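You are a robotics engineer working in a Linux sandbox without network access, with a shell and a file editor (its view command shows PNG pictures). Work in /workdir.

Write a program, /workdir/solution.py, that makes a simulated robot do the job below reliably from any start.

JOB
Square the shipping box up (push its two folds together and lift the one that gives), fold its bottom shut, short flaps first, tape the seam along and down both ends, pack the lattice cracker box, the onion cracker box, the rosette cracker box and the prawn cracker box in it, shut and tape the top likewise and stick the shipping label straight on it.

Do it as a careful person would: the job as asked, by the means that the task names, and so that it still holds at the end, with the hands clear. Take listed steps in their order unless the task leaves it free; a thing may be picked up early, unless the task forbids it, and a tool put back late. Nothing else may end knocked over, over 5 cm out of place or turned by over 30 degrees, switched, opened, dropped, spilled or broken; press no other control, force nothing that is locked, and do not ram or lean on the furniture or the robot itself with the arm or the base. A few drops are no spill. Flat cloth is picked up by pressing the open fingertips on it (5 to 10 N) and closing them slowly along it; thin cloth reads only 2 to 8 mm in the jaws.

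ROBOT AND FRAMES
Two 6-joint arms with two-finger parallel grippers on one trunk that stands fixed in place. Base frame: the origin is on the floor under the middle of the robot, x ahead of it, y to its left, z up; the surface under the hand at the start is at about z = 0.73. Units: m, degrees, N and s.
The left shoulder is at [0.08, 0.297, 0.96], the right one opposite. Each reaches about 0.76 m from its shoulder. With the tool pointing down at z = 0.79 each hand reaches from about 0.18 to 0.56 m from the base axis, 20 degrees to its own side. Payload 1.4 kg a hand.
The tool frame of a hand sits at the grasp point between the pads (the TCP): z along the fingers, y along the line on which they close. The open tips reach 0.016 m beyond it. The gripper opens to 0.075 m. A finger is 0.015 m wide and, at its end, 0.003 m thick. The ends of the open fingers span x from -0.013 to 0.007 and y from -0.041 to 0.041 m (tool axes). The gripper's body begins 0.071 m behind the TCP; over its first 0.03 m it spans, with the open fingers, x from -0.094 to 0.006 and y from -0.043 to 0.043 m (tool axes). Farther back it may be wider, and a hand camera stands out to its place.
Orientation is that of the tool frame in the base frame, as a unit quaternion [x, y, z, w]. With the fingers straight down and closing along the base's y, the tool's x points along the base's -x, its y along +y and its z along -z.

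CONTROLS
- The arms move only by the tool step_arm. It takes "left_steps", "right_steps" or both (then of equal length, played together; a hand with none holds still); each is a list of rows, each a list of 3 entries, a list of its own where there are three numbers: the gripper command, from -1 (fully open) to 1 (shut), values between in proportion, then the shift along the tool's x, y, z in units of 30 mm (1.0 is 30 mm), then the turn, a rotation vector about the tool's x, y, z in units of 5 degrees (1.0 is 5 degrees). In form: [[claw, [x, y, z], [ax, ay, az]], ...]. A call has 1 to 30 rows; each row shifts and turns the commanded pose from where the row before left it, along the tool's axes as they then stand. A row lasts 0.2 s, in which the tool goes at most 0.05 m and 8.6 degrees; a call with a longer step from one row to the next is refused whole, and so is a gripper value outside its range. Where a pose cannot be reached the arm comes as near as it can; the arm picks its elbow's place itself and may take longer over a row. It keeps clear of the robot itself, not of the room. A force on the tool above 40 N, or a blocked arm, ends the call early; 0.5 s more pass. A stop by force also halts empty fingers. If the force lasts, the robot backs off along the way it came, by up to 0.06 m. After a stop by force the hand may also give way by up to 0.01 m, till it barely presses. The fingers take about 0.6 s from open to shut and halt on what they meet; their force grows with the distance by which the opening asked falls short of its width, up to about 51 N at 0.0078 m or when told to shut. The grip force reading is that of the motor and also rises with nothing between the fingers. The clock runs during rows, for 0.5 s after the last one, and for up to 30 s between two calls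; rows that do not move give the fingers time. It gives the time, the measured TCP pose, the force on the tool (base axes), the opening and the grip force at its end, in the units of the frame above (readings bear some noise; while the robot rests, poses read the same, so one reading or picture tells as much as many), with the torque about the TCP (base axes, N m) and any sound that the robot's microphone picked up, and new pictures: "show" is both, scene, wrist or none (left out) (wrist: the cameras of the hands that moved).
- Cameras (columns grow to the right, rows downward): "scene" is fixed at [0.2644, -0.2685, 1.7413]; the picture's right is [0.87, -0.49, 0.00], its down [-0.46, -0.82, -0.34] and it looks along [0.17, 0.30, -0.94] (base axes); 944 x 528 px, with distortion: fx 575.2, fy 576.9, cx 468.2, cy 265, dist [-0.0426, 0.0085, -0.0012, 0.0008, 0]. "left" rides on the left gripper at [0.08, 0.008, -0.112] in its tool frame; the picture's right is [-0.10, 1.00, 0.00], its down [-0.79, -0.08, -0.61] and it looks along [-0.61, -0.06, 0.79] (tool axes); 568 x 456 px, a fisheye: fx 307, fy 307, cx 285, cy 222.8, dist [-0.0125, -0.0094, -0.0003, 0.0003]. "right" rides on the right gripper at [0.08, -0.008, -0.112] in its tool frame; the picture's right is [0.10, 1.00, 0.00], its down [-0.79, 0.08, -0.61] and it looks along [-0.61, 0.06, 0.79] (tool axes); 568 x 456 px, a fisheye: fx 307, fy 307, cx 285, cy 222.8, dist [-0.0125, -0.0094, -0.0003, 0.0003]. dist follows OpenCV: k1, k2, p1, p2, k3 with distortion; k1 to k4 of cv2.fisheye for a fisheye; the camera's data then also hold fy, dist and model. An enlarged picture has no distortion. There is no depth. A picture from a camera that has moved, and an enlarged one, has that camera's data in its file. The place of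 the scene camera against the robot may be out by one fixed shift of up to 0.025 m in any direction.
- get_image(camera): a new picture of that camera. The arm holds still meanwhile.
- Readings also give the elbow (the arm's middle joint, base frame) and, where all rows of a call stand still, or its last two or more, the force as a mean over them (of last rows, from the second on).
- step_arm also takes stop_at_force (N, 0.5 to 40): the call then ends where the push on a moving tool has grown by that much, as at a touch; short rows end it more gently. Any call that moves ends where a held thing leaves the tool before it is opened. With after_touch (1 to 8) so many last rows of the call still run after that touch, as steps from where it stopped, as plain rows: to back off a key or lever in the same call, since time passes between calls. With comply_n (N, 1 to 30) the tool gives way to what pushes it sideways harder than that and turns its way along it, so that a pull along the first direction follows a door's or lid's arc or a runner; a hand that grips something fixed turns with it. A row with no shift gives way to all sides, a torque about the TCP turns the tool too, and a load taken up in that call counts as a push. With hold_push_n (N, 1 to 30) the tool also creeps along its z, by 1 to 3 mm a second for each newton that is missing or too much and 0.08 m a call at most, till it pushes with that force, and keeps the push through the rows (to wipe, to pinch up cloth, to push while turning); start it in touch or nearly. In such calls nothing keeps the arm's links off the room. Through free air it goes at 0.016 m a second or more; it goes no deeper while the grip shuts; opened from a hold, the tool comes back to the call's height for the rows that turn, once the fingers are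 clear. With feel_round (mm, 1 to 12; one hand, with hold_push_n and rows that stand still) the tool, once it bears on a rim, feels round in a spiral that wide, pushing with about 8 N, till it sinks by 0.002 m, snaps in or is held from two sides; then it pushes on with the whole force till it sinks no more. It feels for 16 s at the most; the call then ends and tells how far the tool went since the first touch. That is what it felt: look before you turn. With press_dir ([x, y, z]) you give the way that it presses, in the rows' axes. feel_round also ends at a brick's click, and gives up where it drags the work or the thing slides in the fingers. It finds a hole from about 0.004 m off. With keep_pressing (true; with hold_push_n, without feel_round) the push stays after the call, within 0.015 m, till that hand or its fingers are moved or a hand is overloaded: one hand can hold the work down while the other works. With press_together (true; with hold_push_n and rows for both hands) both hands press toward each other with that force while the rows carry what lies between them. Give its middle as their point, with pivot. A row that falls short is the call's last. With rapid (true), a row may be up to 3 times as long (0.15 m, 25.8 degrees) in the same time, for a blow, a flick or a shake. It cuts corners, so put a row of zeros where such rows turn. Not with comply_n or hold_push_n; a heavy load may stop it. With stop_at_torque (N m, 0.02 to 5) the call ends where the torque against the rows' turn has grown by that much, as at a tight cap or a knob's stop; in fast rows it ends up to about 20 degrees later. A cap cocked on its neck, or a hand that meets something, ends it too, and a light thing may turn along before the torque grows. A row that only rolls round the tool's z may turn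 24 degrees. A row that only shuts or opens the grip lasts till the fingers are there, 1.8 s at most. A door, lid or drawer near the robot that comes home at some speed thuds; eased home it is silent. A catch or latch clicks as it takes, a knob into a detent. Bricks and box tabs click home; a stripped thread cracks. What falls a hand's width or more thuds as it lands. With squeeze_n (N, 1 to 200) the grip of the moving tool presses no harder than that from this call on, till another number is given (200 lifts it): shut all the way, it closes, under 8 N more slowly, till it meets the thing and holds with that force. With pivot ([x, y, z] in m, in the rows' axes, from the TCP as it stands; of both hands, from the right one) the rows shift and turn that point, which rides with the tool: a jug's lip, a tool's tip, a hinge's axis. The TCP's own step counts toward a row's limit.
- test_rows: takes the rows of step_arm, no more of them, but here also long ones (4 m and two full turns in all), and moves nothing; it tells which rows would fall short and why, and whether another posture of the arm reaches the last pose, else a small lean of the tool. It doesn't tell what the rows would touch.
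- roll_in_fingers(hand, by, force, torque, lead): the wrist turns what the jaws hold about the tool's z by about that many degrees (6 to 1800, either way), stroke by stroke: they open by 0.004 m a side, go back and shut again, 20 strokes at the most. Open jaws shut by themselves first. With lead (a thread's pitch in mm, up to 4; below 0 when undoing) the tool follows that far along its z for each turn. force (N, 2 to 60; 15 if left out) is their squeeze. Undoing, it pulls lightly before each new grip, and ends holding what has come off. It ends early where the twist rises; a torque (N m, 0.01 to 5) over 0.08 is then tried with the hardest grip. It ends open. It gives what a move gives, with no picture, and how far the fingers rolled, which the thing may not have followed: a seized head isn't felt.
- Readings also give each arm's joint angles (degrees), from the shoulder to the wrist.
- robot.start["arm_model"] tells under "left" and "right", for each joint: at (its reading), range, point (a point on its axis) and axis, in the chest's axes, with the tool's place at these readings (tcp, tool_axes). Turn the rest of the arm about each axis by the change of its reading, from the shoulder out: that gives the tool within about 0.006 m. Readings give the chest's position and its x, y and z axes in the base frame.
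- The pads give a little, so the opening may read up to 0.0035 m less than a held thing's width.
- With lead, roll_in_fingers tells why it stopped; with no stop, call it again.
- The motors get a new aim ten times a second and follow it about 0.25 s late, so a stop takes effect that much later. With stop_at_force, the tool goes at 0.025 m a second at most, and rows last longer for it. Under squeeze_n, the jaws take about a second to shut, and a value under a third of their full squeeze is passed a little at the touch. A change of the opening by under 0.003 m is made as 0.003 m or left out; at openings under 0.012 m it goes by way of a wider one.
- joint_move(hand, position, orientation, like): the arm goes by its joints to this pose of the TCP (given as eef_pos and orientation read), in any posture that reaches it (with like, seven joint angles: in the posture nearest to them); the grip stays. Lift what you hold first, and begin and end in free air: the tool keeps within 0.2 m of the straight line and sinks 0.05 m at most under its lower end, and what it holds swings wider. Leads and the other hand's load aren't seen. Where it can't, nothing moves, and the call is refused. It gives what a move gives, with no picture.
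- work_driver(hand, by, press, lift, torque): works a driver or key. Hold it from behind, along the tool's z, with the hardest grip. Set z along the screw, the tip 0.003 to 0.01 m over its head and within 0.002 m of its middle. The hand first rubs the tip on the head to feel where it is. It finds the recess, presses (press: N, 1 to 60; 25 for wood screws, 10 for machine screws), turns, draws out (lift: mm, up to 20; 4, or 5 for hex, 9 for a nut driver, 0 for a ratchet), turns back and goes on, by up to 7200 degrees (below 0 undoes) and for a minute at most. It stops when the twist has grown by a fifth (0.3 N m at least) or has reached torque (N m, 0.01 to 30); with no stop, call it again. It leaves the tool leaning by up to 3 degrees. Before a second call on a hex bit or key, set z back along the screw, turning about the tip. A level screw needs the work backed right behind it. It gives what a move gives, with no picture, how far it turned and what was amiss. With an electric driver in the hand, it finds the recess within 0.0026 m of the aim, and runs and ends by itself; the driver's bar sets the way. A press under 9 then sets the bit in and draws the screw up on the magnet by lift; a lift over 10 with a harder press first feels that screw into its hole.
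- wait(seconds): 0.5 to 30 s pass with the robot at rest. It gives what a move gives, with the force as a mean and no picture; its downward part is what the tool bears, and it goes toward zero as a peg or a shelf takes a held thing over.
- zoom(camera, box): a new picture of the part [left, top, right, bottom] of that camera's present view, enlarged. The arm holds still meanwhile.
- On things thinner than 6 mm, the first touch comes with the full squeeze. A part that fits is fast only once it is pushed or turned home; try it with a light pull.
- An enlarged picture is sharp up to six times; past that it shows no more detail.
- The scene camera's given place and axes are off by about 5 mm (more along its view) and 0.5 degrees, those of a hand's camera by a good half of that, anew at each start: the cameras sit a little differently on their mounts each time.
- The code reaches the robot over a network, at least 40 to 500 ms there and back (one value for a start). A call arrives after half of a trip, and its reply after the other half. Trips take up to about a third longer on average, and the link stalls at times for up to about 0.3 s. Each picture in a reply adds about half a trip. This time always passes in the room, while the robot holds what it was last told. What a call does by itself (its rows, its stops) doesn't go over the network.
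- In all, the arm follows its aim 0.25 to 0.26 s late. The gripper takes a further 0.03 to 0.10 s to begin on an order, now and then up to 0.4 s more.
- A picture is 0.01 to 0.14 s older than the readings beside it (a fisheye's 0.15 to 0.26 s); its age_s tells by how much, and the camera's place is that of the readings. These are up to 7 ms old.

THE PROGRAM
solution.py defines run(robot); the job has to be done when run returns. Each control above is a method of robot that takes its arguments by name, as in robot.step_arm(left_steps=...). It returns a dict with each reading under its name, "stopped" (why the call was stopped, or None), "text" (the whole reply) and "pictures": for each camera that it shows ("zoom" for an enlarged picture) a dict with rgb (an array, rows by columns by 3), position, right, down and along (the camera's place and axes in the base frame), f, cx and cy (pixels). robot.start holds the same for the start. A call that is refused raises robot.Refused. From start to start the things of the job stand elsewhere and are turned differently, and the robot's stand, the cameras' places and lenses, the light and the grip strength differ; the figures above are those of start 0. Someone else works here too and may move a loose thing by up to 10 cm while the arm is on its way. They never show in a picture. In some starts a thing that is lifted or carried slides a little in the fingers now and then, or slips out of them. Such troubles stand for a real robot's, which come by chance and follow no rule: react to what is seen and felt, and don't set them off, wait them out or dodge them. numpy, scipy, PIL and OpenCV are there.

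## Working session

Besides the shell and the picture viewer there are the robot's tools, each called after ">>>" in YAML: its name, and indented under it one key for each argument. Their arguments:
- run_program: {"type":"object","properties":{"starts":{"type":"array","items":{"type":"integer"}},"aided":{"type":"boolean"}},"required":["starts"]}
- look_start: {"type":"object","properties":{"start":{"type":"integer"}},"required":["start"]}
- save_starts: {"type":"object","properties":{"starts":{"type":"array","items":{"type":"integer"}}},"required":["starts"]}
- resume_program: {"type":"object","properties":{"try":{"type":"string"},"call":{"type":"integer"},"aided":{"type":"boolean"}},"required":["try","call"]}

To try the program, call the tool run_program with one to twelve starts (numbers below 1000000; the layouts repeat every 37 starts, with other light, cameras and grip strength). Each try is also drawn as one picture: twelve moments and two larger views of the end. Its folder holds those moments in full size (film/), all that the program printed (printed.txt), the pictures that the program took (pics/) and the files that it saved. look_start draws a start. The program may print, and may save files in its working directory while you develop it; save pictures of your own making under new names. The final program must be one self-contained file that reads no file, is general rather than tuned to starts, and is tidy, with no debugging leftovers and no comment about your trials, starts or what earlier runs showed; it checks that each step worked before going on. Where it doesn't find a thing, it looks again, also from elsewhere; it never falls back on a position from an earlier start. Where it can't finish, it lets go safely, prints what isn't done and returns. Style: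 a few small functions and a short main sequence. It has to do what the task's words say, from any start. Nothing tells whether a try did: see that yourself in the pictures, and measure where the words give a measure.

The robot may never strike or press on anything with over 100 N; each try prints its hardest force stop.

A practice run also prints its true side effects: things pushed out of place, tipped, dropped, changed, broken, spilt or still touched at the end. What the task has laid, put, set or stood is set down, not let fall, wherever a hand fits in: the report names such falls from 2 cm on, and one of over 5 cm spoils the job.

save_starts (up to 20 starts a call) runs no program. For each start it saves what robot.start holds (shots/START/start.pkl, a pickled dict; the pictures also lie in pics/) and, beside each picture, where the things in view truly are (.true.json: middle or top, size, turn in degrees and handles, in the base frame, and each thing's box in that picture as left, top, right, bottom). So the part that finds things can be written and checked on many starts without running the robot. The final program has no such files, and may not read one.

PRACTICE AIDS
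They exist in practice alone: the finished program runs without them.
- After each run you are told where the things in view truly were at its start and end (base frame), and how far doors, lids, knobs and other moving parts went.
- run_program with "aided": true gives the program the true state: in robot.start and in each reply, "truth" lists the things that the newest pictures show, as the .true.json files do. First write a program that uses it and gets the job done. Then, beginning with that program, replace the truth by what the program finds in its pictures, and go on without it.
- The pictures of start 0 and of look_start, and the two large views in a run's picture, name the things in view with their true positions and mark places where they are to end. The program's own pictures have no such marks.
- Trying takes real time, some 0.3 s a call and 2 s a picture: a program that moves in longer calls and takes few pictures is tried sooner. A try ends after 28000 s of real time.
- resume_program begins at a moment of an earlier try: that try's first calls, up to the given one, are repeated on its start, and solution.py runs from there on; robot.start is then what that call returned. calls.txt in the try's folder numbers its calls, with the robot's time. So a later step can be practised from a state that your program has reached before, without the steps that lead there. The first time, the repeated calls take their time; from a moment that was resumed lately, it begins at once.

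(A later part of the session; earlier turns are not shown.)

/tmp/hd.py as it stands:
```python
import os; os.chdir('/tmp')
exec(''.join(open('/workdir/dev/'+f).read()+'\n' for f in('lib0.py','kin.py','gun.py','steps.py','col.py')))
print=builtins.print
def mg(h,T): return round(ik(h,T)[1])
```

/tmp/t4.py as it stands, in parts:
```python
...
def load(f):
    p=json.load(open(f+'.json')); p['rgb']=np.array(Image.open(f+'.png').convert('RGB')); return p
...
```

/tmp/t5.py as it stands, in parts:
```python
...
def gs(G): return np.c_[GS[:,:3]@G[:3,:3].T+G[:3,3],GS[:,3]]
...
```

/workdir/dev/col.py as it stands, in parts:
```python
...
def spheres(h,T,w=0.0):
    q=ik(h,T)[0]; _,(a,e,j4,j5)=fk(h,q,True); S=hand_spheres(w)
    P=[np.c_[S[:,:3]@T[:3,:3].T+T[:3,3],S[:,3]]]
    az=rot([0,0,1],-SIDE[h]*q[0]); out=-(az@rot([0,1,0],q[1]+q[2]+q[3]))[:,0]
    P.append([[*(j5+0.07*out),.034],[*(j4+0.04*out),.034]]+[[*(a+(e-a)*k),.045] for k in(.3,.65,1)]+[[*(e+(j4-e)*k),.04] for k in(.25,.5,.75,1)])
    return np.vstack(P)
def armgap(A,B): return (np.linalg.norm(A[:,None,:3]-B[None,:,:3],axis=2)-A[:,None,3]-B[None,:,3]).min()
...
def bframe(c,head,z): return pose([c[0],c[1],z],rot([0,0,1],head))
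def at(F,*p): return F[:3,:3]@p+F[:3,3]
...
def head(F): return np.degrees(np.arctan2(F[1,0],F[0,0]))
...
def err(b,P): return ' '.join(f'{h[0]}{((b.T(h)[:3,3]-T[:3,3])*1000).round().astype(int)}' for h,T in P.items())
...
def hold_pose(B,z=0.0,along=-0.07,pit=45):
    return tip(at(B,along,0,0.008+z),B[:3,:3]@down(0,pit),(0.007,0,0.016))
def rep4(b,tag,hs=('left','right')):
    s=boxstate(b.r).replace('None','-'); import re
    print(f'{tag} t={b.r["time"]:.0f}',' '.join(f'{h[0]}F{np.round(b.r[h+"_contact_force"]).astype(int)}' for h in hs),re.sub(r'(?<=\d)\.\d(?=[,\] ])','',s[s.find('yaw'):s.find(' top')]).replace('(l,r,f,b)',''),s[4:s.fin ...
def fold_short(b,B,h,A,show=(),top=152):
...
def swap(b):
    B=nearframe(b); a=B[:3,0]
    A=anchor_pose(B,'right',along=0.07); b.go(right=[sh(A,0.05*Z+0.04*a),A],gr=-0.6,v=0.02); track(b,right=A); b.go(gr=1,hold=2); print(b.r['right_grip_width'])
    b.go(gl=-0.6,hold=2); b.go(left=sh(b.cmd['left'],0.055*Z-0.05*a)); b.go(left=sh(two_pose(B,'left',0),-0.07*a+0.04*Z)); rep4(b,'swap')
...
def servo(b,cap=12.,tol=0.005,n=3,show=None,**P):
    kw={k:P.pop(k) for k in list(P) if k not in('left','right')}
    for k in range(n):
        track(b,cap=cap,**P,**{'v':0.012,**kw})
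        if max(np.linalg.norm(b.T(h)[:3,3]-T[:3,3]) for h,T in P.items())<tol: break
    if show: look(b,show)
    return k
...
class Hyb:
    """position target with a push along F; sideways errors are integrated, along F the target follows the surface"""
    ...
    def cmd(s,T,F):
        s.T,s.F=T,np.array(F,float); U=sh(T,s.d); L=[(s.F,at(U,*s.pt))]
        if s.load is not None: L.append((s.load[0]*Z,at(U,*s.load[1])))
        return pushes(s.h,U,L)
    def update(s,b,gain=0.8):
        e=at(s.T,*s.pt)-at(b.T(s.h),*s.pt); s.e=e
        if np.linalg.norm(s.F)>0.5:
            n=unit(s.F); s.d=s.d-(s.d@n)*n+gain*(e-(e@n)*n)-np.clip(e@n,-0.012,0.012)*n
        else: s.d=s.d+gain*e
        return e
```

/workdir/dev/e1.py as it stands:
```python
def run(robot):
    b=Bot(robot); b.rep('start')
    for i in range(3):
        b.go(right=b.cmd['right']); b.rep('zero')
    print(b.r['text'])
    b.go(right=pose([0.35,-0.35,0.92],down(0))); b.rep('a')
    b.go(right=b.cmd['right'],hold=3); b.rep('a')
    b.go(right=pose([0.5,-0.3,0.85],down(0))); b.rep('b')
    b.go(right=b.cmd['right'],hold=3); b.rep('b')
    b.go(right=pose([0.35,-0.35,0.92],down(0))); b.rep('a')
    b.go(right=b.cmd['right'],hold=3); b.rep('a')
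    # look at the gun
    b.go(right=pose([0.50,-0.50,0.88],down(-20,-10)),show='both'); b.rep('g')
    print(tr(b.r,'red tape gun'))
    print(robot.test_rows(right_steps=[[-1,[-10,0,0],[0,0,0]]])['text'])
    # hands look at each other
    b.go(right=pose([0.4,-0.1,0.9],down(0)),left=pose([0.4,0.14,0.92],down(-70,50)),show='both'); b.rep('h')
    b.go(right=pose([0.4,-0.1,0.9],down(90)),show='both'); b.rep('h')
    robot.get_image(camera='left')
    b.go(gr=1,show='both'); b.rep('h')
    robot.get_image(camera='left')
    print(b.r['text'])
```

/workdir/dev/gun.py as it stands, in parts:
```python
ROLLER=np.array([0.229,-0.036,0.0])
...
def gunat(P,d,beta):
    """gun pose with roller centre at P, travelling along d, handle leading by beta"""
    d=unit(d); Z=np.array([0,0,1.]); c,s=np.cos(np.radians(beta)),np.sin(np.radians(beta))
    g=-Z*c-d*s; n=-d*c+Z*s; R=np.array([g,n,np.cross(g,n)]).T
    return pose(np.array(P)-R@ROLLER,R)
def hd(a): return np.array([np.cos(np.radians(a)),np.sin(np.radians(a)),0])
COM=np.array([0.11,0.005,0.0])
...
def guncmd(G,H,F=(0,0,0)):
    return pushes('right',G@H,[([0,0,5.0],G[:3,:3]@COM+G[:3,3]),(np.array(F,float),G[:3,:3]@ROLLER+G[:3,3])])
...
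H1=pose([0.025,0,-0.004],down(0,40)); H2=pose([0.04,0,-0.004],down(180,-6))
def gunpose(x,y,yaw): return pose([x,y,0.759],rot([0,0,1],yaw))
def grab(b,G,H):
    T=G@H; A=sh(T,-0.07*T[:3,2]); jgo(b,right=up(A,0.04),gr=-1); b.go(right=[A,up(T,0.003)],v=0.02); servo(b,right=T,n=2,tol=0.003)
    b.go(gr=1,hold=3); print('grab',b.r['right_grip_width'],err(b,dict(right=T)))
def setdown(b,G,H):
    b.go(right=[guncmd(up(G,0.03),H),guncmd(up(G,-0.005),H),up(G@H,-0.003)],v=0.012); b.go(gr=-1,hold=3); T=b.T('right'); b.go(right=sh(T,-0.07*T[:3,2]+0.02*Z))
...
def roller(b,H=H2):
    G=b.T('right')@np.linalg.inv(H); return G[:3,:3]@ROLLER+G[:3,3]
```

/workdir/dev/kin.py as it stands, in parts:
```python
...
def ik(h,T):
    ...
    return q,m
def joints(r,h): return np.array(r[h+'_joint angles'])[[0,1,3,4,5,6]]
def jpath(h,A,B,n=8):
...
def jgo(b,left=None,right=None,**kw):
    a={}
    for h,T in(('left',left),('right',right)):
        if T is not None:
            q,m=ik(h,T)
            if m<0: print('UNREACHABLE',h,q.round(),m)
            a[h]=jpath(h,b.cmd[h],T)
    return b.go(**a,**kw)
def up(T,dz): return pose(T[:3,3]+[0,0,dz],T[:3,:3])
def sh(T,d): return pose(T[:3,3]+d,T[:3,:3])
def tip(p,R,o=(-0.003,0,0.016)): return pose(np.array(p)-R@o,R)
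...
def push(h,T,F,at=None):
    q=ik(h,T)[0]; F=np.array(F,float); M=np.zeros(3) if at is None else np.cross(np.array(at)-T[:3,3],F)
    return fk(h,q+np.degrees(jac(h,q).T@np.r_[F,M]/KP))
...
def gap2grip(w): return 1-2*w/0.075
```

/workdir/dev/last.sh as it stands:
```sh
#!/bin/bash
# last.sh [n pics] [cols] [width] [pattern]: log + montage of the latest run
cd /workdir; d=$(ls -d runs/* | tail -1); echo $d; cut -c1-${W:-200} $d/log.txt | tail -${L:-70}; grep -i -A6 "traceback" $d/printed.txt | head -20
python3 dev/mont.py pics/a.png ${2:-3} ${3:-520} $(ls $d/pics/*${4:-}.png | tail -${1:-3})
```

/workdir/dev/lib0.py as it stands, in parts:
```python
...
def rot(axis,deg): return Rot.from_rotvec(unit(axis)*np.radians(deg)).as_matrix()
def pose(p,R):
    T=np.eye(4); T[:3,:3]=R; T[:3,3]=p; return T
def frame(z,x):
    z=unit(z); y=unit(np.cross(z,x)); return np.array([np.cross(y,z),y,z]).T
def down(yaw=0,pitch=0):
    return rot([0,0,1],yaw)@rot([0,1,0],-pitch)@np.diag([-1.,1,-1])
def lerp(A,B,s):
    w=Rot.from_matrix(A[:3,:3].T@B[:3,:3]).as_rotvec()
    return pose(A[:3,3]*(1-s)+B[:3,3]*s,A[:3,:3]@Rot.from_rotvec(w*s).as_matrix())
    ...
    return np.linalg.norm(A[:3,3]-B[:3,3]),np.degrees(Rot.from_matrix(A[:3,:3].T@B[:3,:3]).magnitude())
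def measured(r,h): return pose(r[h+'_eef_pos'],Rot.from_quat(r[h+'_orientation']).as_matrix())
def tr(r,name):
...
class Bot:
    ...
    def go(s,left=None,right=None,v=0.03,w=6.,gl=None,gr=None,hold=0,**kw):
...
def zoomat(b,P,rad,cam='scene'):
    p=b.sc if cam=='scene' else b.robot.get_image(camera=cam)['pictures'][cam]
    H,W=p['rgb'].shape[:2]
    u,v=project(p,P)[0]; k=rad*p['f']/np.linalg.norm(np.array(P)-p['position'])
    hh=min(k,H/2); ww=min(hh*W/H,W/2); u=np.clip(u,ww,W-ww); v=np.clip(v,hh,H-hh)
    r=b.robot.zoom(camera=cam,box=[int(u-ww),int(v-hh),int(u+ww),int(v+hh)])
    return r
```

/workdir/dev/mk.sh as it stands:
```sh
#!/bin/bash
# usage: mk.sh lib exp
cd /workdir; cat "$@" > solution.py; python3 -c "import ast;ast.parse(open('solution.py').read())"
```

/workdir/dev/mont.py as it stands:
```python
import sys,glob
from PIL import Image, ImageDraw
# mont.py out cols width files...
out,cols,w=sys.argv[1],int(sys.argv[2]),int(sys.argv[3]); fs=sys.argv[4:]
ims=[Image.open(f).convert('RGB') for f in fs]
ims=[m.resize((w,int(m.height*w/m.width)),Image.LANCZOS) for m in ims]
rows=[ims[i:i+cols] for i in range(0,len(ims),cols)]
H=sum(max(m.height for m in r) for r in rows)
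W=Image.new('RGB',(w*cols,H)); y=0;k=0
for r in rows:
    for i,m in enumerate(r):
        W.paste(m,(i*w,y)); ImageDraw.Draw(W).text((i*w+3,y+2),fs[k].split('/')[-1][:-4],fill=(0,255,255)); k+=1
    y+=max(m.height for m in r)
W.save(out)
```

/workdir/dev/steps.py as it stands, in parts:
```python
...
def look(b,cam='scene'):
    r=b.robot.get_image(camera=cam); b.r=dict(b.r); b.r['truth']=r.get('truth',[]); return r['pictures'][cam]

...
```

```bash
cd /workdir
python3 - <<'E'
import json
for t in json.load(open('/workdir/shots/25/pics/000_scene.true.json' if False else __import__('glob').glob('/workdir/shots/25/**/*scene*.true.json',recursive=True)[0])):
    print({k:v for k,v in t.items() if k in('name','size')})
E
cat > /tmp/t6.py <<'E'
exec(open('/tmp/hd.py').read())
import itertools
# box frame M: origin wall centre, x seam, z = toward closed bottom (up at start)
def hand(e,half,lam,psi,s,d0):
    e=np.array(e,float); d=rot(e*np.sign(e.sum()),psi)@d0; l=np.radians(lam)
    z=np.sin(l)*e+np.cos(l)*d; x=s*(np.cos(l)*e-np.sin(l)*d)
    return tip(-half*e,frame(z,x),(0.007 if s>0 else -0.013,0,0.016))
def score(h,M,Hh):
    T=M@Hh; m=ik(h,T)[1]
    if m<0: return m
    S=spheres(h,T,0.06); return min(m,((S[:,2]-S[:,3]).min()-0.73)*1000)
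def best(h,Ms,e,half):
    o=[]
    for lam,s in((40,1),(50,1),(65,1),(50,-1),(65,-1),(80,1)):
        for psi in range(0,360,15):
            Hh=hand(e,half,lam,psi,s,np.array([0,0,-1.])); m=99
            for M in Ms:
                m=min(m,score(h,M,Hh))
                if m<0: break
            o.append((round(m),lam,s,psi))
    return max(o)
for name,ax,half,zs in(('c',np.array([0,1.,0]),0.082,(0.86,0.842,0.786)),('a',np.array([1.,0,0]),0.112,(0.86,0.812,0.786))):
  eL=-ax if name=='c' else ax
  for step in(0,1):
   for sg in(1,-1):
    o=[]
    st=[((0.47,-0.12),-40)] if step==0 and name=='c' else [((x,-0.1),hd0) for x in(0.46,0.53) for hd0 in((-10,-30) if name=='c' else (-85,-100))]
    for (c0,h0) in st:
      for x1,h1 in itertools.product((0.46,0.53),(-10,-30) if name=='c' else (-85,-100)):
        M0=bframe(c0,h0,zs[step])@pose([0,0,0],rot(ax,sg*90*step)); M1=bframe((x1,-0.1),h1,zs[step+1])@pose([0,0,0],rot(ax,sg*90*(step+1)))
        Ms=[M0,M1,up(lerp(M0,M1,0.5),0.05)]
        l,r=best('left',Ms,eL,half),best('right',Ms,-eL,half); o.append((min(l[0],r[0]),c0,h0,x1,h1,l,r))
    print(name,step,sg,sorted(o)[-1])
E
time python3 /tmp/t6.py 2>&1 | tail -30
```

```text
c 0 1 (9, (0.47, -0.12), -40, 0.46, -10, (16, 50, -1, 270), (9, 50, -1, 300))
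c 0 -1 (-11, (0.47, -0.12), -40, 0.53, -10, (-11, 50, -1, 255), (27, 65, -1, 30))
c 1 1 (19, (0.53, -0.1), -10, 0.46, -10, (19, 50, -1, 195), (22, 50, -1, 210))
c 1 -1 (17, (0.46, -0.1), -10, 0.53, -10, (18, 65, -1, 105), (17, 65, -1, 120))
a 0 1 (18, (0.46, -0.1), -100, 0.53, -100, (22, 65, -1, 345), (18, 65, 1, 345))
a 0 -1 (21, (0.53, -0.1), -100, 0.46, -100, (22, 65, -1, 75), (21, 65, 1, 60))
a 1 1 (16, (0.46, -0.1), -100, 0.53, -100, (19, 40, 1, 255), (16, 65, -1, 240))
a 1 -1 (21, (0.53, -0.1), -100, 0.46, -100, (21, 50, 1, 165), (21, 50, 1, 150))Traceback (most recent call last):
  File "<stdin>", line 3, in <module>
AttributeError: 'str' object has no attribute 'items'

real	0m7.061s
user	0m7.019s
sys	0m0.078s
```

```bash
cd /workdir
cat > dev/tp.py <<'E'
def pin_pose(B,al=-0.05,z=0.0): return hold_pose(B,z,al,45)
def press_roof(b,B):
    L=Hyb('left',(0.007,0,0.016)); jgo(b,left=pin_pose(B,z=0.09),gl=-1); servo(b,left=pin_pose(B,z=0.075),n=2)
    L.d=b.cmd['left'][:3,3]-pin_pose(B,z=0.075)[:3,3]; L.d[2]=0
    for z,f,w in((0.04,5,0.075),(0.015,8,0.075),(0.008,9,0.04)):
        b.go(left=L.cmd(pin_pose(B,z=z),-f*Z),gl=gap2grip(w),v=0.012); L.update(b,0.5); rep4(b,f'roof {L.e}',['left'])
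    return L
def turn_box(b,B,L,to,zc=-0.06):
    P=pose(at(B,-0.05,0,0),np.eye(3)); h0=head(B)
    Bs=[P@pose([0,0,0],rot(Z,d))@np.linalg.inv(P)@B for d in np.linspace(0,to-h0,4)]
    R=lambda B,o=0: tip(at(B,0.085,-0.083-o,zc),B[:3,:3]@down(85,62),(-0.003,0,0.016))
    jgo(b,right=up(R(B,0.05),0.04),gr=1); servo(b,right=R(B,0.02),n=1); 
    for Bk in Bs[1:]:
        b.go(left=L.cmd(pin_pose(Bk,z=0.008),-8*Z),right=push('right',R(Bk),3*Bk[:3,1]),v=0.012,show='scene'); L.update(b,0.3); rep4(b,'turn '+err(b,dict(right=R(Bk))))
    b.go(right=[R(Bk,0.04),up(R(Bk,0.06),0.1)])
    return Bs[-1]
def tape(b,B,L,H):
    a=B[:3,0]; Hi=np.linalg.inv(H); R=Hyb('right',at(Hi,*ROLLER),(5.0,at(Hi,*COM)))
    def mv(x,z,be,fa,fz,gain=0.5,**k):
        b.go(right=R.cmd(gunat(at(B,x,0,z),-a,be)@H,fa*a+fz*Z),v=0.012,**k); R.update(b,gain)
        rep4(b,f'{x},{z} {((roller(b,H)-B[:3,3])@B[:3,:3]*1000).round()} {b.r["heard"]}',[])
    jgo(b,right=guncmd(gunat(at(B,0.17,0,-0.02),-a,-20),H),w=4)
    mv(0.15,-0.05,-20,0,0,0.8); mv(0.14,-0.05,-20,0,0,0.8); look(b)
    for z in(-0.05,-0.025,0,0.026): mv(0.123,z,-20,-5,0)
    mv(0.108,0.021,-15,0,-8,show='scene')
    for x,be in((0.085,-10),(0.055,-5),(0.025,0)): mv(x,0.021,be,0,-8)
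    T=b.T('left'); b.go(left=[T,up(T,0.03),sh(T,0.06*Z-0.06*a+0.1*B[:3,1])],v=0.015,show='scene')
    K=lambda z: tip(at(B,0.03,0.058,0.009+z),B[:3,:3]@down(-45,62),(0.007,0,0.016))
    jgo(b,left=sh(K(0.05),0.08*B[:3,1]),gl=1)
    for x,be in((-0.01,12),(-0.045,25),(-0.08,38),(-0.105,48)): mv(x,0.021,be,0,-8)
    L=Hyb('left',(0.007,0,0.016)); servo(b,left=K(0.02),n=2); L.d=b.cmd['left'][:3,3]-K(0.02)[:3,3]; L.d[2]=0
    b.go(left=L.cmd(K(0),-12*Z),v=0.012,show='scene'); print(L.update(b))
    mv(-0.108,0.026,50,0,0); mv(-0.135,0.02,50,0,0); mv(-0.132,0.002,50,0,0)
    for z in(0.002,-0.025,-0.05): mv(-0.123,z,50,5,0)
    look(b)
    for be in(40,30,20): mv(-0.125,-0.05,be,4,0)
    mv(-0.16,-0.04,30,0,0); mv(-0.17,0.05,30,0,0)
    T=b.T('left'); b.go(left=[T,up(T,0.03),sh(T,0.06*Z+0.1*B[:3,1])],v=0.015)
E
cat > dev/e28.py <<'E'
H2=pose([0.04,0,-0.004],down(180,-10))
def run(robot):
    b=Bot(robot,'050_start25'); G=gunpose(0.597,-0.468,4.5); G2=gunpose(0.44,-0.54,45)
    grab(b,G,H1); b.go(right=guncmd(up(G,0.05),H1),v=0.012); jgo(b,right=guncmd(up(G2,0.05),H1),w=4); setdown(b,G2,H1)
    B=nearframe(b); print(B[:3,3],head(B)); L=press_roof(b,B); B1=turn_box(b,B,L,-40)
    b.go(left=L.cmd(pin_pose(B1),-14*Z),v=0.012); L.update(b,0.3); b.go(left=L.cmd(pin_pose(B1),-14*Z)); B=nearframe(b); rep4(b,f'held {B[:3,3]} {B1[:3,3]}')
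    grab(b,G2,H2); b.go(right=guncmd(up(G2,0.15),H2),v=0.012,show='scene')
    B=nearframe(b); tape(b,B,L,H2)
    jgo(b,left=pose([0.33,0.15,0.9],down(-45,45)),right=guncmd(gunat(at(B,0.1,-0.1,0.08),-B[:3,0],0),H2),w=4); jgo(b,right=guncmd(up(G2,0.15),H2),w=4); setdown(b,G2,H2); look(b,'left'); zoomat(b,at(B,0,0,0),0.13)
E
dev/mk.sh dev/lib0.py dev/kin.py dev/gun.py dev/steps.py dev/col.py dev/tp.py dev/e28.py
cat > /tmp/dry.py <<'E'
# dry run: python3 /tmp/dry.py RUN CALL  (ideal arm, frozen truth from args)
import sys,os,pickle,builtins,json,glob
os.chdir('/tmp'); exec(open('/workdir/solution.py').read()); print=builtins.print
class Fake:
    _n=0
    def __init__(s,res,t):
        H=pickle.load(open(f'/workdir/runs/{res}/cmds.pkl','rb')); k=max(k for k in H if k<=t+1e-6); s.P=dict(H[k][0]); s.t=t; s.worst=[]; s.start=s.rep()
    def rep(s):
        r=dict(time=s.t,stopped=None,text='',heard=[],truth=[],pictures={c:dict(rgb=np.zeros((528,944,3),np.uint8),position=[.26,-.27,1.74],right=[.87,-.49,0],down=[-.46,-.82,-.34],along=[.17,.3,-.94],f=575,cx=468,cy=265) for c in('scene','left','right','zoom')})
        for h,T in s.P.items():
            q=ik(h,T)[0]; r.update({h+'_eef_pos':T[:3,3],h+'_orientation':Rot.from_matrix(T[:3,:3]).as_quat(),h+'_grip_width':0.02,h+'_contact_force':np.zeros(3),h+'_joint angles':[q[0],q[1],0,*q[2:]]})
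        return r
    def get_image(s,**k): return s.rep()
    zoom=wait=get_image
    def step_arm(s,**k):
        m={}; g=1
        for i in range(len(k.get('left_steps') or k['right_steps'])):
            for h in s.P:
                if h+'_steps' in k:
                    _,d,w=k[h+'_steps'][i]; s.P[h]=s.P[h]@pose(np.array(d)*.03,Rot.from_rotvec(np.radians(w)*5).as_matrix()); m[h]=min(m.get(h,99),ik(h,s.P[h])[1])
            s.t+=.2; g=min(g,armgap(spheres('left',s.P['left']),spheres('right',s.P['right'])))
        s.t+=.6
        if min(m.values())<8 or g<0.03:
            f=sys._getframe(); L=[]
            while f: L.append(f'{f.f_code.co_name}:{f.f_lineno}'); f=f.f_back
            print('LOW',{h:round(v) for h,v in m.items()},round(g*1000),L[2:-2],{h:ik(h,s.P[h])[0].round() for h in m})
        return s.rep()
E
cat > /tmp/d1.py <<'E'
exec(open('/tmp/dry.py').read())
rep4=lambda *a:None
Bs=[bframe((0.46,-0.092),-72,.908)]+[bframe((0.483,-0.077),-40,.908)]*5
nearframe=lambda b:Bs.pop(0)
run(Fake('050_start25',float([l for l in open('/workdir/runs/050_start25/calls.txt') if l.startswith('119 ')][0].split()[1])))
E
python3 /tmp/d1.py | cut -c1-220
```

```text
grab 0.02 r[0 0 0]
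[ 0.46  -0.092  0.908] -72.0
LOW {'right': 8} 138 ['track:380', 'servo:443', 'turn_box:560'] {'right': array([ 18.,  -2., 166., -46.,  95.,   3.])}
grab 0.02 r[0 0 0]
UNREACHABLE left [ 16.  68.  14.  64.  35. -50.] -19.737137340574925
  clamp left [ 18.  62.  24.  61.  41. -45.] -5
  clamp left [ 17.  65.  23.  63.  39. -47.] -5Traceback (most recent call last):
  File "/tmp/d1.py", line 5, in <module>
    run(Fake('050_start25',float([l for l in open('/workdir/runs/050_start25/calls.txt') if l.startswith('119 ')][0].split()[1])))
    ~~~^^^^^^^^^^^^^^^^^^^^^^^^^^^^^^^^^^^^^^^^^^^^^^^^^^^^^^^^^^^^^^^^^^^^^^^^^^^^^^^^^^^^^^^^^^^^^^^^^^^^^^^^^^^^^^^^^^^^^^^^^^^
  File "<string>", line 594, in run
  File "<string>", line 577, in tape
  File "<string>", line 137, in jgo
  File "<string>", line 47, in go
  File "<string>", line 188, in within
AssertionError: ('unreachable', 'left', array([ 17.,  68.,  14.,  66.,  37., -49.]), np.float64(-16.499409779121287))
```

```bash
cd /workdir; cat > /tmp/t7.py <<'E'
exec(open('/tmp/t5.py').read().split('def evalA')[0])
for z in(0.917,0.837):
 for c,hdg in(((0.483,-0.077),-40),((0.47,-0.12),-40),((0.47,-0.12),-48),((0.49,-0.15),-45)):
    B=bframe(c,hdg,z); a=B[:3,0]; H=pose([0.04,0,-0.004],down(180,-10))
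    path=[(0.14,-0.06,-20),(0.11,0.012,-10),(0,0.012,15),(-0.1,0.012,48),(-0.135,0.02,50),(-0.124,-0.06,50),(-0.128,-0.06,25),(-.17,.05,30)]
    Gs=[gunat(at(B,x,0,zz),-a,be) for x,zz,be in path]
    R=np.vstack([np.vstack([spheres('right',G@H,0.02),gs(G)]) for G in Gs[3:]]); o=[]
    for al in(-0.06,-0.03,0,0.03):
      for y in(-10,-25,-40,-55,-70):
        for pt in(45,55,65,75):
            T=tip(at(B,al,0.058,0),B[:3,:3]@down(y,pt),(0.007,0,0.016)); ml=min(ik('left',up(T,d))[1] for d in(0.04,-0.04)); g=armgap(spheres('left',T),R)
            o.append((round(min(ml,g*400)),al,y,pt,round(ml),round(g*1000)))
    print(z,c,hdg,[mg('right',G@H) for G in Gs],sorted(o)[-2:])
E
python3 /tmp/t7.py
```

```text
0.917 (0.483, -0.077) -40 [29, 35, 63, 46, 49, 37, 40, 63] [(14, 0.03, -55, 75, 20, 34), (17, -0.03, -55, 75, 18, 43)]
0.917 (0.47, -0.12) -40 [25, 30, 57, 38, 41, 28, 33, 55] [(23, 0, -55, 75, 23, 57), (23, 0.03, -55, 75, 23, 59)]
0.917 (0.47, -0.12) -48 [30, 37, 57, 46, 48, 38, 38, 58] [(11, 0, -55, 75, 16, 28), (14, -0.06, -55, 75, 15, 35)]
0.917 (0.49, -0.15) -45 [25, 31, 58, 39, 42, 29, 34, 57] [(17, 0.03, -40, 75, 30, 42), (19, -0.03, -55, 75, 19, 48)]
0.837 (0.483, -0.077) -40 [29, 35, 48, 35, 38, 20, 30, 47] [(18, -0.03, -55, 75, 18, 48), (19, 0, -55, 75, 19, 47)]
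0.837 (0.47, -0.12) -40 [25, 30, 43, 25, 29, 15, 21, 38] [(23, 0, -55, 75, 23, 57), (23, 0.03, -55, 75, 23, 59)]
0.837 (0.47, -0.12) -48 [30, 37, 41, 35, 39, 21, 28, 46] [(13, -0.03, -55, 75, 16, 32), (14, -0.06, -55, 75, 15, 35)]
0.837 (0.49, -0.15) -45 [25, 31, 44, 27, 30, 16, 23, 40] [(17, 0, -55, 75, 20, 44), (19, -0.03, -55, 75, 19, 48)]
```

```bash
cd /workdir; python3 - <<'E'
s=open('dev/tp.py').read()
s=s.replace("""    P=pose(at(B,-0.05,0,0),np.eye(3)); h0=head(B)
    Bs=[P@pose([0,0,0],rot(Z,d))@np.linalg.inv(P)@B for d in np.linspace(0,to-h0,4)]
""","    Bs=[lerp(B,to,s) for s in np.linspace(0,1,4)]\n")
s=s.replace("K=lambda z: tip(at(B,0.03,0.058,0.009+z),B[:3,:3]@down(-45,62)","K=lambda z: tip(at(B,-0.02,0.058,0.009+z),B[:3,:3]@down(-55,72)")
s=s.replace("jgo(b,left=sh(K(0.05),0.08*B[:3,1]),gl=1)","jgo(b,left=sh(K(0.04),0.05*B[:3,1]-0.04*a),gl=1)")
s=s.replace("sh(T,0.06*Z+0.1*B[:3,1])],v=0.015)\n","sh(T,0.05*Z+0.04*B[:3,1]-0.04*a)],v=0.015)\n")
s=s.replace("down(85,62)","down(85,52)")
open('dev/tp.py','w').write(s)
s=open('dev/e28.py').read().replace("turn_box(b,B,L,-40)","turn_box(b,B,L,bframe((0.475,-0.12),-40,.908))"); open('dev/e28.py','w').write(s)
E
dev/mk.sh dev/lib0.py dev/kin.py dev/gun.py dev/steps.py dev/col.py dev/tp.py dev/e28.py; sed -i 's/0.483,-0.077/0.475,-0.11/' /tmp/d1.py; python3 /tmp/d1.py | cut -c1-220
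```

```text
grab 0.02 r[0 0 0]
[ 0.46  -0.092  0.908] -72.0
grab 0.02 r[0 0 0]
[ 0.0222 -0.0264  0.0811]
```

>>> resume_program:
  try: "050_start25"
  call: 119
  aided: true

```text
start 25: the program crashed; ended at 288 s after 36 calls; force stops 0; side effects: order carton back bottom is still touched; order carton front bottom is still touched; order gun is still touched; picture: runs/058_start25/film.png
truly, at the start (base frame, m): shipping box middle [0.487, -0.078, 0.732], turned -96.0 degrees; lattice cracker box middle [0.438, 0.198, 0.749], turned -59.0 degrees; shipping box inside top [0.443, -0.074, 0.813], turned -96.0 degrees; onion cracker box middle [0.428, 0.38, 0.749], turned -116.0 degrees; rosette cracker box middle [0.608, 0.143, 0.749], turned 148.0 degrees; prawn cracker box middle [0.547, 0.274, 0.749], turned -74.0 degrees; shipping label middle [0.665, 0.283, 0.805], turned -54.0 degrees; shipping box left bottom flap middle [0.403, -0.04, 0.738], turned to 0.0 degrees (shut 90.0, open 0.0); shipping box front bottom flap middle [0.396, -0.069, 0.732], turned to 0.0 degrees (shut 90.0, open 0.0); shipping box back bottom flap middle [0.381, -0.229, 0.741], turned to 0.0 degrees (shut 90.0, open 0.0); shipping box left wall middle [0.49, -0.048, 0.738], turned to 2.0 degrees (shut 90.0, open 0.0); shipping box back wall middle [0.472, -0.238, 0.741], turned to 178.0 degrees (shut 90.0, open 0.0); label feeder middle [0.686, 0.298, 0.767], turned -54.0 degrees; shipping box left top flap middle [0.577, -0.057, 0.738], turned to 0.0 degrees (shut 90.0, open 0.0); shipping box front top flap middle [0.578, -0.087, 0.732], turned to 0.0 degrees (shut 90.0, open 0.0); shipping box back top flap middle [0.562, -0.247, 0.741], turned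 to 0.0 degrees (shut 90.0, open 0.0)
truly, at the end (base frame, m): shipping box middle [0.414, -0.182, 0.861], turned -43.0 degrees; lattice cracker box middle [0.438, 0.198, 0.749], turned -59.0 degrees; shipping box inside top [0.469, -0.122, 0.905], turned -43.0 degrees; onion cracker box middle [0.428, 0.38, 0.749], turned -116.0 degrees; rosette cracker box middle [0.612, 0.147, 0.749], turned 149.0 degrees; prawn cracker box middle [0.547, 0.274, 0.749], turned -74.0 degrees; shipping label middle [0.665, 0.283, 0.805], turned -54.0 degrees; shipping box left bottom flap middle [0.419, -0.077, 0.906], turned to 91.6 degrees (shut 90.0, open 0.0); red tape gun middle [0.647, -0.298, 0.974], turned 130.0 degrees; shipping box back bottom flap middle [0.502, -0.097, 0.914], turned to 86.4 degrees (shut 90.0, open 0.0); shipping box left wall middle [0.39, -0.048, 0.861], turned to 87.6 degrees (shut 90.0, open 0.0); shipping box front bottom flap middle [0.442, -0.153, 0.911], turned to 90.3 degrees (shut 90.0, open 0.0); shipping box back wall middle [0.53, -0.067, 0.861], turned to 92.4 degrees (shut 90.0, open 0.0); shipping box right bottom flap middle [0.525, -0.172, 0.905], turned to 93.7 degrees (shut 90.0, open 0.0); shipping box left top flap middle [0.39, -0.048, 0.773], turned to -1.1 degrees (shut 90.0, open 0.0); shipping box back top flap middle [0.533, -0.063, 0.77], turned to -5.9 degrees (shut 90.0, open 0.0)
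truly, parts that move: shipping box left bottom flap turns from 90 (shut) to 0 (open) degrees: 0 at the start, 0 to 95.5 on the way, 91.6 at the end; shipping box front bottom flap turns from 90 (shut) to 0 (open) degrees: 0 at the start, -0.7 to 90.3 on the way, 90.3 at the end; shipping box back bottom flap turns from 90 (shut) to 0 (open) degrees: 0 at the start, -1.3 to 87.6 on the way, 86.4 at the end; shipping box left wall turns from 90 (shut) to 0 (open) degrees: 2 at the start, 2 to 92.3 on the way, 87.6 at the end; shipping box back wall turns from 90 (shut) to 0 (open) degrees: 178 at the start, 87.7 to 178 on the way, 92.4 at the end; shipping box left top flap turns from 90 (shut) to 0 (open) degrees: 0 at the start, -1.2 to 0 on the way, -1.1 at the end; shipping box front top flap turns from 90 (shut) to 0 (open) degrees: 0 at the start, -1.2 to 3.3 on the way, 0.9 at the end; shipping box back top flap turns from 90 (shut) to 0 (open) degrees: 0 at the start, -5.9 to 5.8 on the way, -5.9 at the end
Traceback (most recent call last):
  File "solution.py", line 593, in run
    B=nearframe(b); tape(b,B,L,H2)
                    ~~~~^^^^^^^^^^
  File "solution.py", line 570, in tape
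    mv(0.15,-0.05,-20,0,0,0.8); mv(0.14,-0.05,-20,0,0,0.8); look(b)
    ~~^^^^^^^^^^^^^^^^^^^^^^^^
  File "solution.py", line 568, in mv
    rep4(b,f'{x},{z} {((roller(b,H)-B[:3,3])@B[:3,:3]*1000).round()} {b.r["heard"]}',[])
                                                                      ~~~^^^^^^^^^
KeyError: 'heard'
```

```bash
cd /workdir; cut -c1-170 runs/058_start25/log.txt; tail -5 runs/058_start25/calls.txt; sed -i 's/b.r\["heard"\]/b.r.get("heard","")/' dev/tp.py
cat > dev/e28.py <<'E'
H2=pose([0.04,0,-0.004],down(180,-10))
def run(robot):
    b=Bot(robot,'058_start25'); G2=gunpose(0.44,-0.54,45)
    B=nearframe(b); tape(b,B,None,H2)
    jgo(b,left=pose([0.33,0.15,0.9],down(-45,45)),right=guncmd(gunat(at(B,0.1,-0.1,0.08),-B[:3,0],0),H2),w=4); jgo(b,right=guncmd(up(G2,0.15),H2),w=4); setdown(b,G2,H2); look(b,'left'); zoomat(b,at(B,0,0,0),0.13)
E
dev/mk.sh dev/lib0.py dev/kin.py dev/gun.py dev/steps.py dev/col.py dev/tp.py dev/e28.py
```

```text
grab 0.0219 r[2 0 1]
[ 0.4685 -0.0983  0.908 ] -73.19130837379315
roof [ 0.002  -0.0035  0.0061] t=235 lF[1 0 4] yaw -73 tilt 90 wall 87 bot [91, 93, 58, 58] [0.391, -0.121, 0.861] 
roof [-0.0017 -0.0031 -0.    ] t=237 lF[ 0  0 10] yaw -73 tilt 90 wall 87 bot [91, 93, 78, 74] [0.391, -0.121, 0.861] 
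roof [-0.0033 -0.0031 -0.001 ] t=239 lF[1 1 9] yaw -73 tilt 90 wall 87 bot [91, 93, 87, 84] [0.384, -0.125, 0.861] 
turn r[-1  2  1] t=247 lF[3 1 8] rF[-3 -1  1] yaw -65 tilt 90 wall 87 bot [91, 93, 90, 87] [0.402, -0.139, 0.861] 
turn r[0 4 2] t=248 lF[ 3  1 10] rF[-4  0  1] yaw -54 tilt 90 wall 87 bot [91, 93, 90, 86] [0.413, -0.158, 0.861] 
turn r[0 4 3] t=250 lF[2 5 7] rF[-4 -1  0] yaw -43 tilt 90 wall 87 bot [91, 93, 90, 85] [0.422, -0.173, 0.861] 
held [ 0.4719 -0.119   0.908 ] [ 0.475 -0.12   0.908] t=255 lF[-1  5 15] rF[ 0  0 -2] yaw -43 tilt 90 wall 87 bot [91, 93, 90, 86] [0.416, -0.179, 0.861] 
grab 0.0219 r[ 3 -1 -1]
151 274.0 s step_arm
152 274.5 s get_image
153 281.5 s step_arm
154 286.0 s step_arm
155 287.5 s step_arm
```

>>> resume_program:
  try: "058_start25"
  call: 152
  aided: true

```text
start 25: the program ran to its end; ended at 374 s after 44 calls; force stops 0; side effects: none; picture: runs/059_start25/film.png
truly, at the start (base frame, m): shipping box middle [0.487, -0.078, 0.732], turned -96.0 degrees; lattice cracker box middle [0.438, 0.198, 0.749], turned -59.0 degrees; shipping box inside top [0.443, -0.074, 0.813], turned -96.0 degrees; onion cracker box middle [0.428, 0.38, 0.749], turned -116.0 degrees; rosette cracker box middle [0.608, 0.143, 0.749], turned 148.0 degrees; prawn cracker box middle [0.547, 0.274, 0.749], turned -74.0 degrees; shipping label middle [0.665, 0.283, 0.805], turned -54.0 degrees; shipping box left bottom flap middle [0.403, -0.04, 0.738], turned to 0.0 degrees (shut 90.0, open 0.0); shipping box front bottom flap middle [0.396, -0.069, 0.732], turned to 0.0 degrees (shut 90.0, open 0.0); shipping box back bottom flap middle [0.381, -0.229, 0.741], turned to 0.0 degrees (shut 90.0, open 0.0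); shipping box left wall middle [0.49, -0.048, 0.738], turned to 2.0 degrees (shut 90.0, open 0.0); shipping box back wall middle [0.472, -0.238, 0.741], turned to 178.0 degrees (shut 90.0, open 0.0); label feeder middle [0.686, 0.298, 0.767], turned -54.0 degrees; shipping box left top flap middle [0.577, -0.057, 0.738], turned to 0.0 degrees (shut 90.0, open 0.0); shipping box front top flap middle [0.578, -0.087, 0.732], turned to 0.0 degrees (shut 90.0, open 0.0); shipping box back top flap middle [0.562, -0.247, 0.741], turned to 0.0 degrees (shut 90.0, open 0.0)
truly, at the end (base frame, m): shipping box middle [0.548, -0.322, 0.861], turned -25.0 degrees; lattice cracker box middle [0.438, 0.198, 0.749], turned -59.0 degrees; shipping box inside top [0.582, -0.248, 0.906], turned -25.0 degrees; onion cracker box middle [0.428, 0.38, 0.749], turned -116.0 degrees; rosette cracker box middle [0.612, 0.147, 0.749], turned 149.0 degrees; prawn cracker box middle [0.547, 0.274, 0.749], turned -74.0 degrees; shipping label middle [0.665, 0.283, 0.805], turned -54.0 degrees; red tape gun middle [0.5, -0.472, 0.759], turned 45.0 degrees; shipping box front top flap middle [0.548, -0.322, 0.77], turned to 0.2 degrees (shut 90.0, open 0.0); shipping box front bottom flap middle [0.559, -0.298, 0.943], turned to 41.3 degrees (shut 90.0, open 0.0); shipping box left bottom flap middle [0.52, -0.221, 0.907], turned to 91.7 degrees (shut 90.0, open 0.0); shipping box right bottom flap middle [0.65, -0.278, 0.905], turned to 94.6 degrees (shut 90.0, open 0.0); shipping box left wall middle [0.483, -0.202, 0.861], turned to 87.6 degrees (shut 90.0, open 0.0); shipping box left top flap middle [0.483, -0.202, 0.774], turned to -0.2 degrees (shut 90.0, open 0.0); shipping box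 back bottom flap middle [0.609, -0.205, 0.937], turned to 51.4 degrees (shut 90.0, open 0.0); shipping box back top flap middle [0.62, -0.182, 0.77], turned to 8.0 degrees (shut 90.0, open 0.0)
truly, parts that move: shipping box left bottom flap turns from 90 (shut) to 0 (open) degrees: 0 at the start, 0 to 120 on the way, 91.7 at the end; shipping box front bottom flap turns from 90 (shut) to 0 (open) degrees: 0 at the start, 0 to 90.4 on the way, 41.3 at the end; shipping box back bottom flap turns from 90 (shut) to 0 (open) degrees: 0 at the start, 0 to 91.9 on the way, 51.4 at the end; shipping box left wall turns from 90 (shut) to 0 (open) degrees: 2 at the start, 2 to 90.5 on the way, 87.6 at the end; shipping box back wall turns from 90 (shut) to 0 (open) degrees: 178 at the start, 89.5 to 178 on the way, 92.4 at the end; shipping box left top flap turns from 90 (shut) to 0 (open) degrees: 0 at the start, -1.2 to 0 on the way, -0.2 at the end; shipping box front top flap turns from 90 (shut) to 0 (open) degrees: 0 at the start, 0 to 6.6 on the way, 0.2 at the end; shipping box back top flap turns from 90 (shut) to 0 (open) degrees: 0 at the start, -6.7 to 8 on the way, 8 at the end
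```

```bash
cd /workdir; W=150 dev/last.sh 9 3 520
```

```text
runs/059_start25
0.15,-0.05 [149.  -3. -50.]  t=288  yaw -43 tilt 90 wall 87 bot [91, 93, 90, 86] [0.414, -0.182, 0.861] 
0.14,-0.05 [141.  -2. -52.]  t=289  yaw -43 tilt 90 wall 87 bot [91, 93, 90, 86] [0.414, -0.182, 0.861] 
0.123,-0.05 [120.  -1. -49.]  t=292  yaw -43 tilt 90 wall 87 bot [91, 93, 90, 86] [0.414, -0.182, 0.861] 
0.123,-0.025 [119.  -0. -31.] rip t=293  yaw -43 tilt 90 wall 87 bot [91, 93, 90, 86] [0.414, -0.182, 0.861] 
0.123,0 [119.   1.  -4.]  t=295  yaw -43 tilt 90 wall 87 bot [91, 93, 90, 86] [0.414, -0.182, 0.861] 
0.123,0.026 [56. -7. 38.]  t=296  yaw -43 tilt 90 wall 87 bot [91, 93, 90, 86] [0.414, -0.182, 0.861] 
0.108,0.021 [79. -3. 15.] snap, rip t=298  yaw -43 tilt 90 wall 87 bot [91, 93, 90, 89] [0.414, -0.183, 0.861] 
0.085,0.021 [77.  2. 14.]  t=299  yaw -43 tilt 90 wall 87 bot [91, 93, 90, 90] [0.414, -0.183, 0.861] 
0.055,0.021 [70.  6. 12.]  t=301  yaw -43 tilt 90 wall 87 bot [91, 93, 90, 90] [0.414, -0.183, 0.861] 
0.025,0.021 [33.  5. 12.]  t=303  yaw -43 tilt 90 wall 87 bot [91, 93, 90, 90] [0.413, -0.184, 0.86] 
-0.01,0.021 [-11.   7.  11.]  t=314  yaw -43 tilt 90 wall 87 bot [91, 93, 88, 90] [0.417, -0.179, 0.861] 
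-0.045,0.021 [-53.   6.  10.] snap t=316  yaw -43 tilt 90 wall 87 bot [91, 93, 86, 90] [0.416, -0.18, 0.861] 
-0.08,0.021 [-84.  -5.   8.] rip t=319  yaw -42 tilt 90 wall 87 bot [91, 93, 49, 90] [0.418, -0.177, 0.861] 
-0.105,0.021 [-102.   -5.    8.]  t=320  yaw -42 tilt 90 wall 87 bot [91, 93, 49, 90] [0.413, -0.174, 0.865] 
[-0.0004 -0.0027 -0.002 ]
-0.108,0.026 [-107.   -0.   13.]  t=327  yaw -42 tilt 90 wall 87 bot [91, 93, 49, 90] [0.418, -0.177, 0.861] 
-0.135,0.02 [-134.    1.   15.]  t=329  yaw -42 tilt 90 wall 87 bot [91, 93, 49, 90] [0.418, -0.177, 0.861] 
-0.132,0.002 [-134.    5.    9.]  t=330  yaw -42 tilt 90 wall 87 bot [91, 93, 49, 90] [0.418, -0.177, 0.861] 
-0.123,0.002 [-97. -14.  10.]  t=332  yaw -42 tilt 90 wall 88 bot [91, 93, 49, 90] [0.419, -0.178, 0.861] 
-0.123,-0.025 [-71.  -5.   7.]  t=333  yaw -42 tilt 90 wall 90 bot [91, 93, 49, 90] [0.424, -0.182, 0.861] 
-0.123,-0.05 [-60.   6.   2.]  t=335  yaw -42 tilt 90 wall 90 bot [94, 93, 44, 90] [0.431, -0.175, 0.861] 
-0.125,-0.05 [-51.  25.  -2.]  t=337  yaw -42 tilt 91 wall 90 bot [95, 94, 34, 90] [0.441, -0.163, 0.861] 
-0.125,-0.05 [-39.  38.  -1.]  t=338  yaw -42 tilt 91 wall 90 bot [98, 96, 28, 90] [0.441, -0.163, 0.861] 
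-0.125,-0.05 [-35.  53.   3.]  t=340  yaw -42 tilt 91 wall 90 bot [100, 97, 21, 90] [0.441, -0.163, 0.861] 
-0.16,-0.04 [-109.   38.  -13.]  t=342  yaw -42 tilt 91 wall 90 bot [120, 112, 14, 91] [0.441, -0.163, 0.861] 
-0.17,0.05 [-182.  -68.  -91.]  t=345  yaw -41 tilt 90 wall 87 bot [92, 99, 30, 90] [0.432, -0.169, 0.861] 
```

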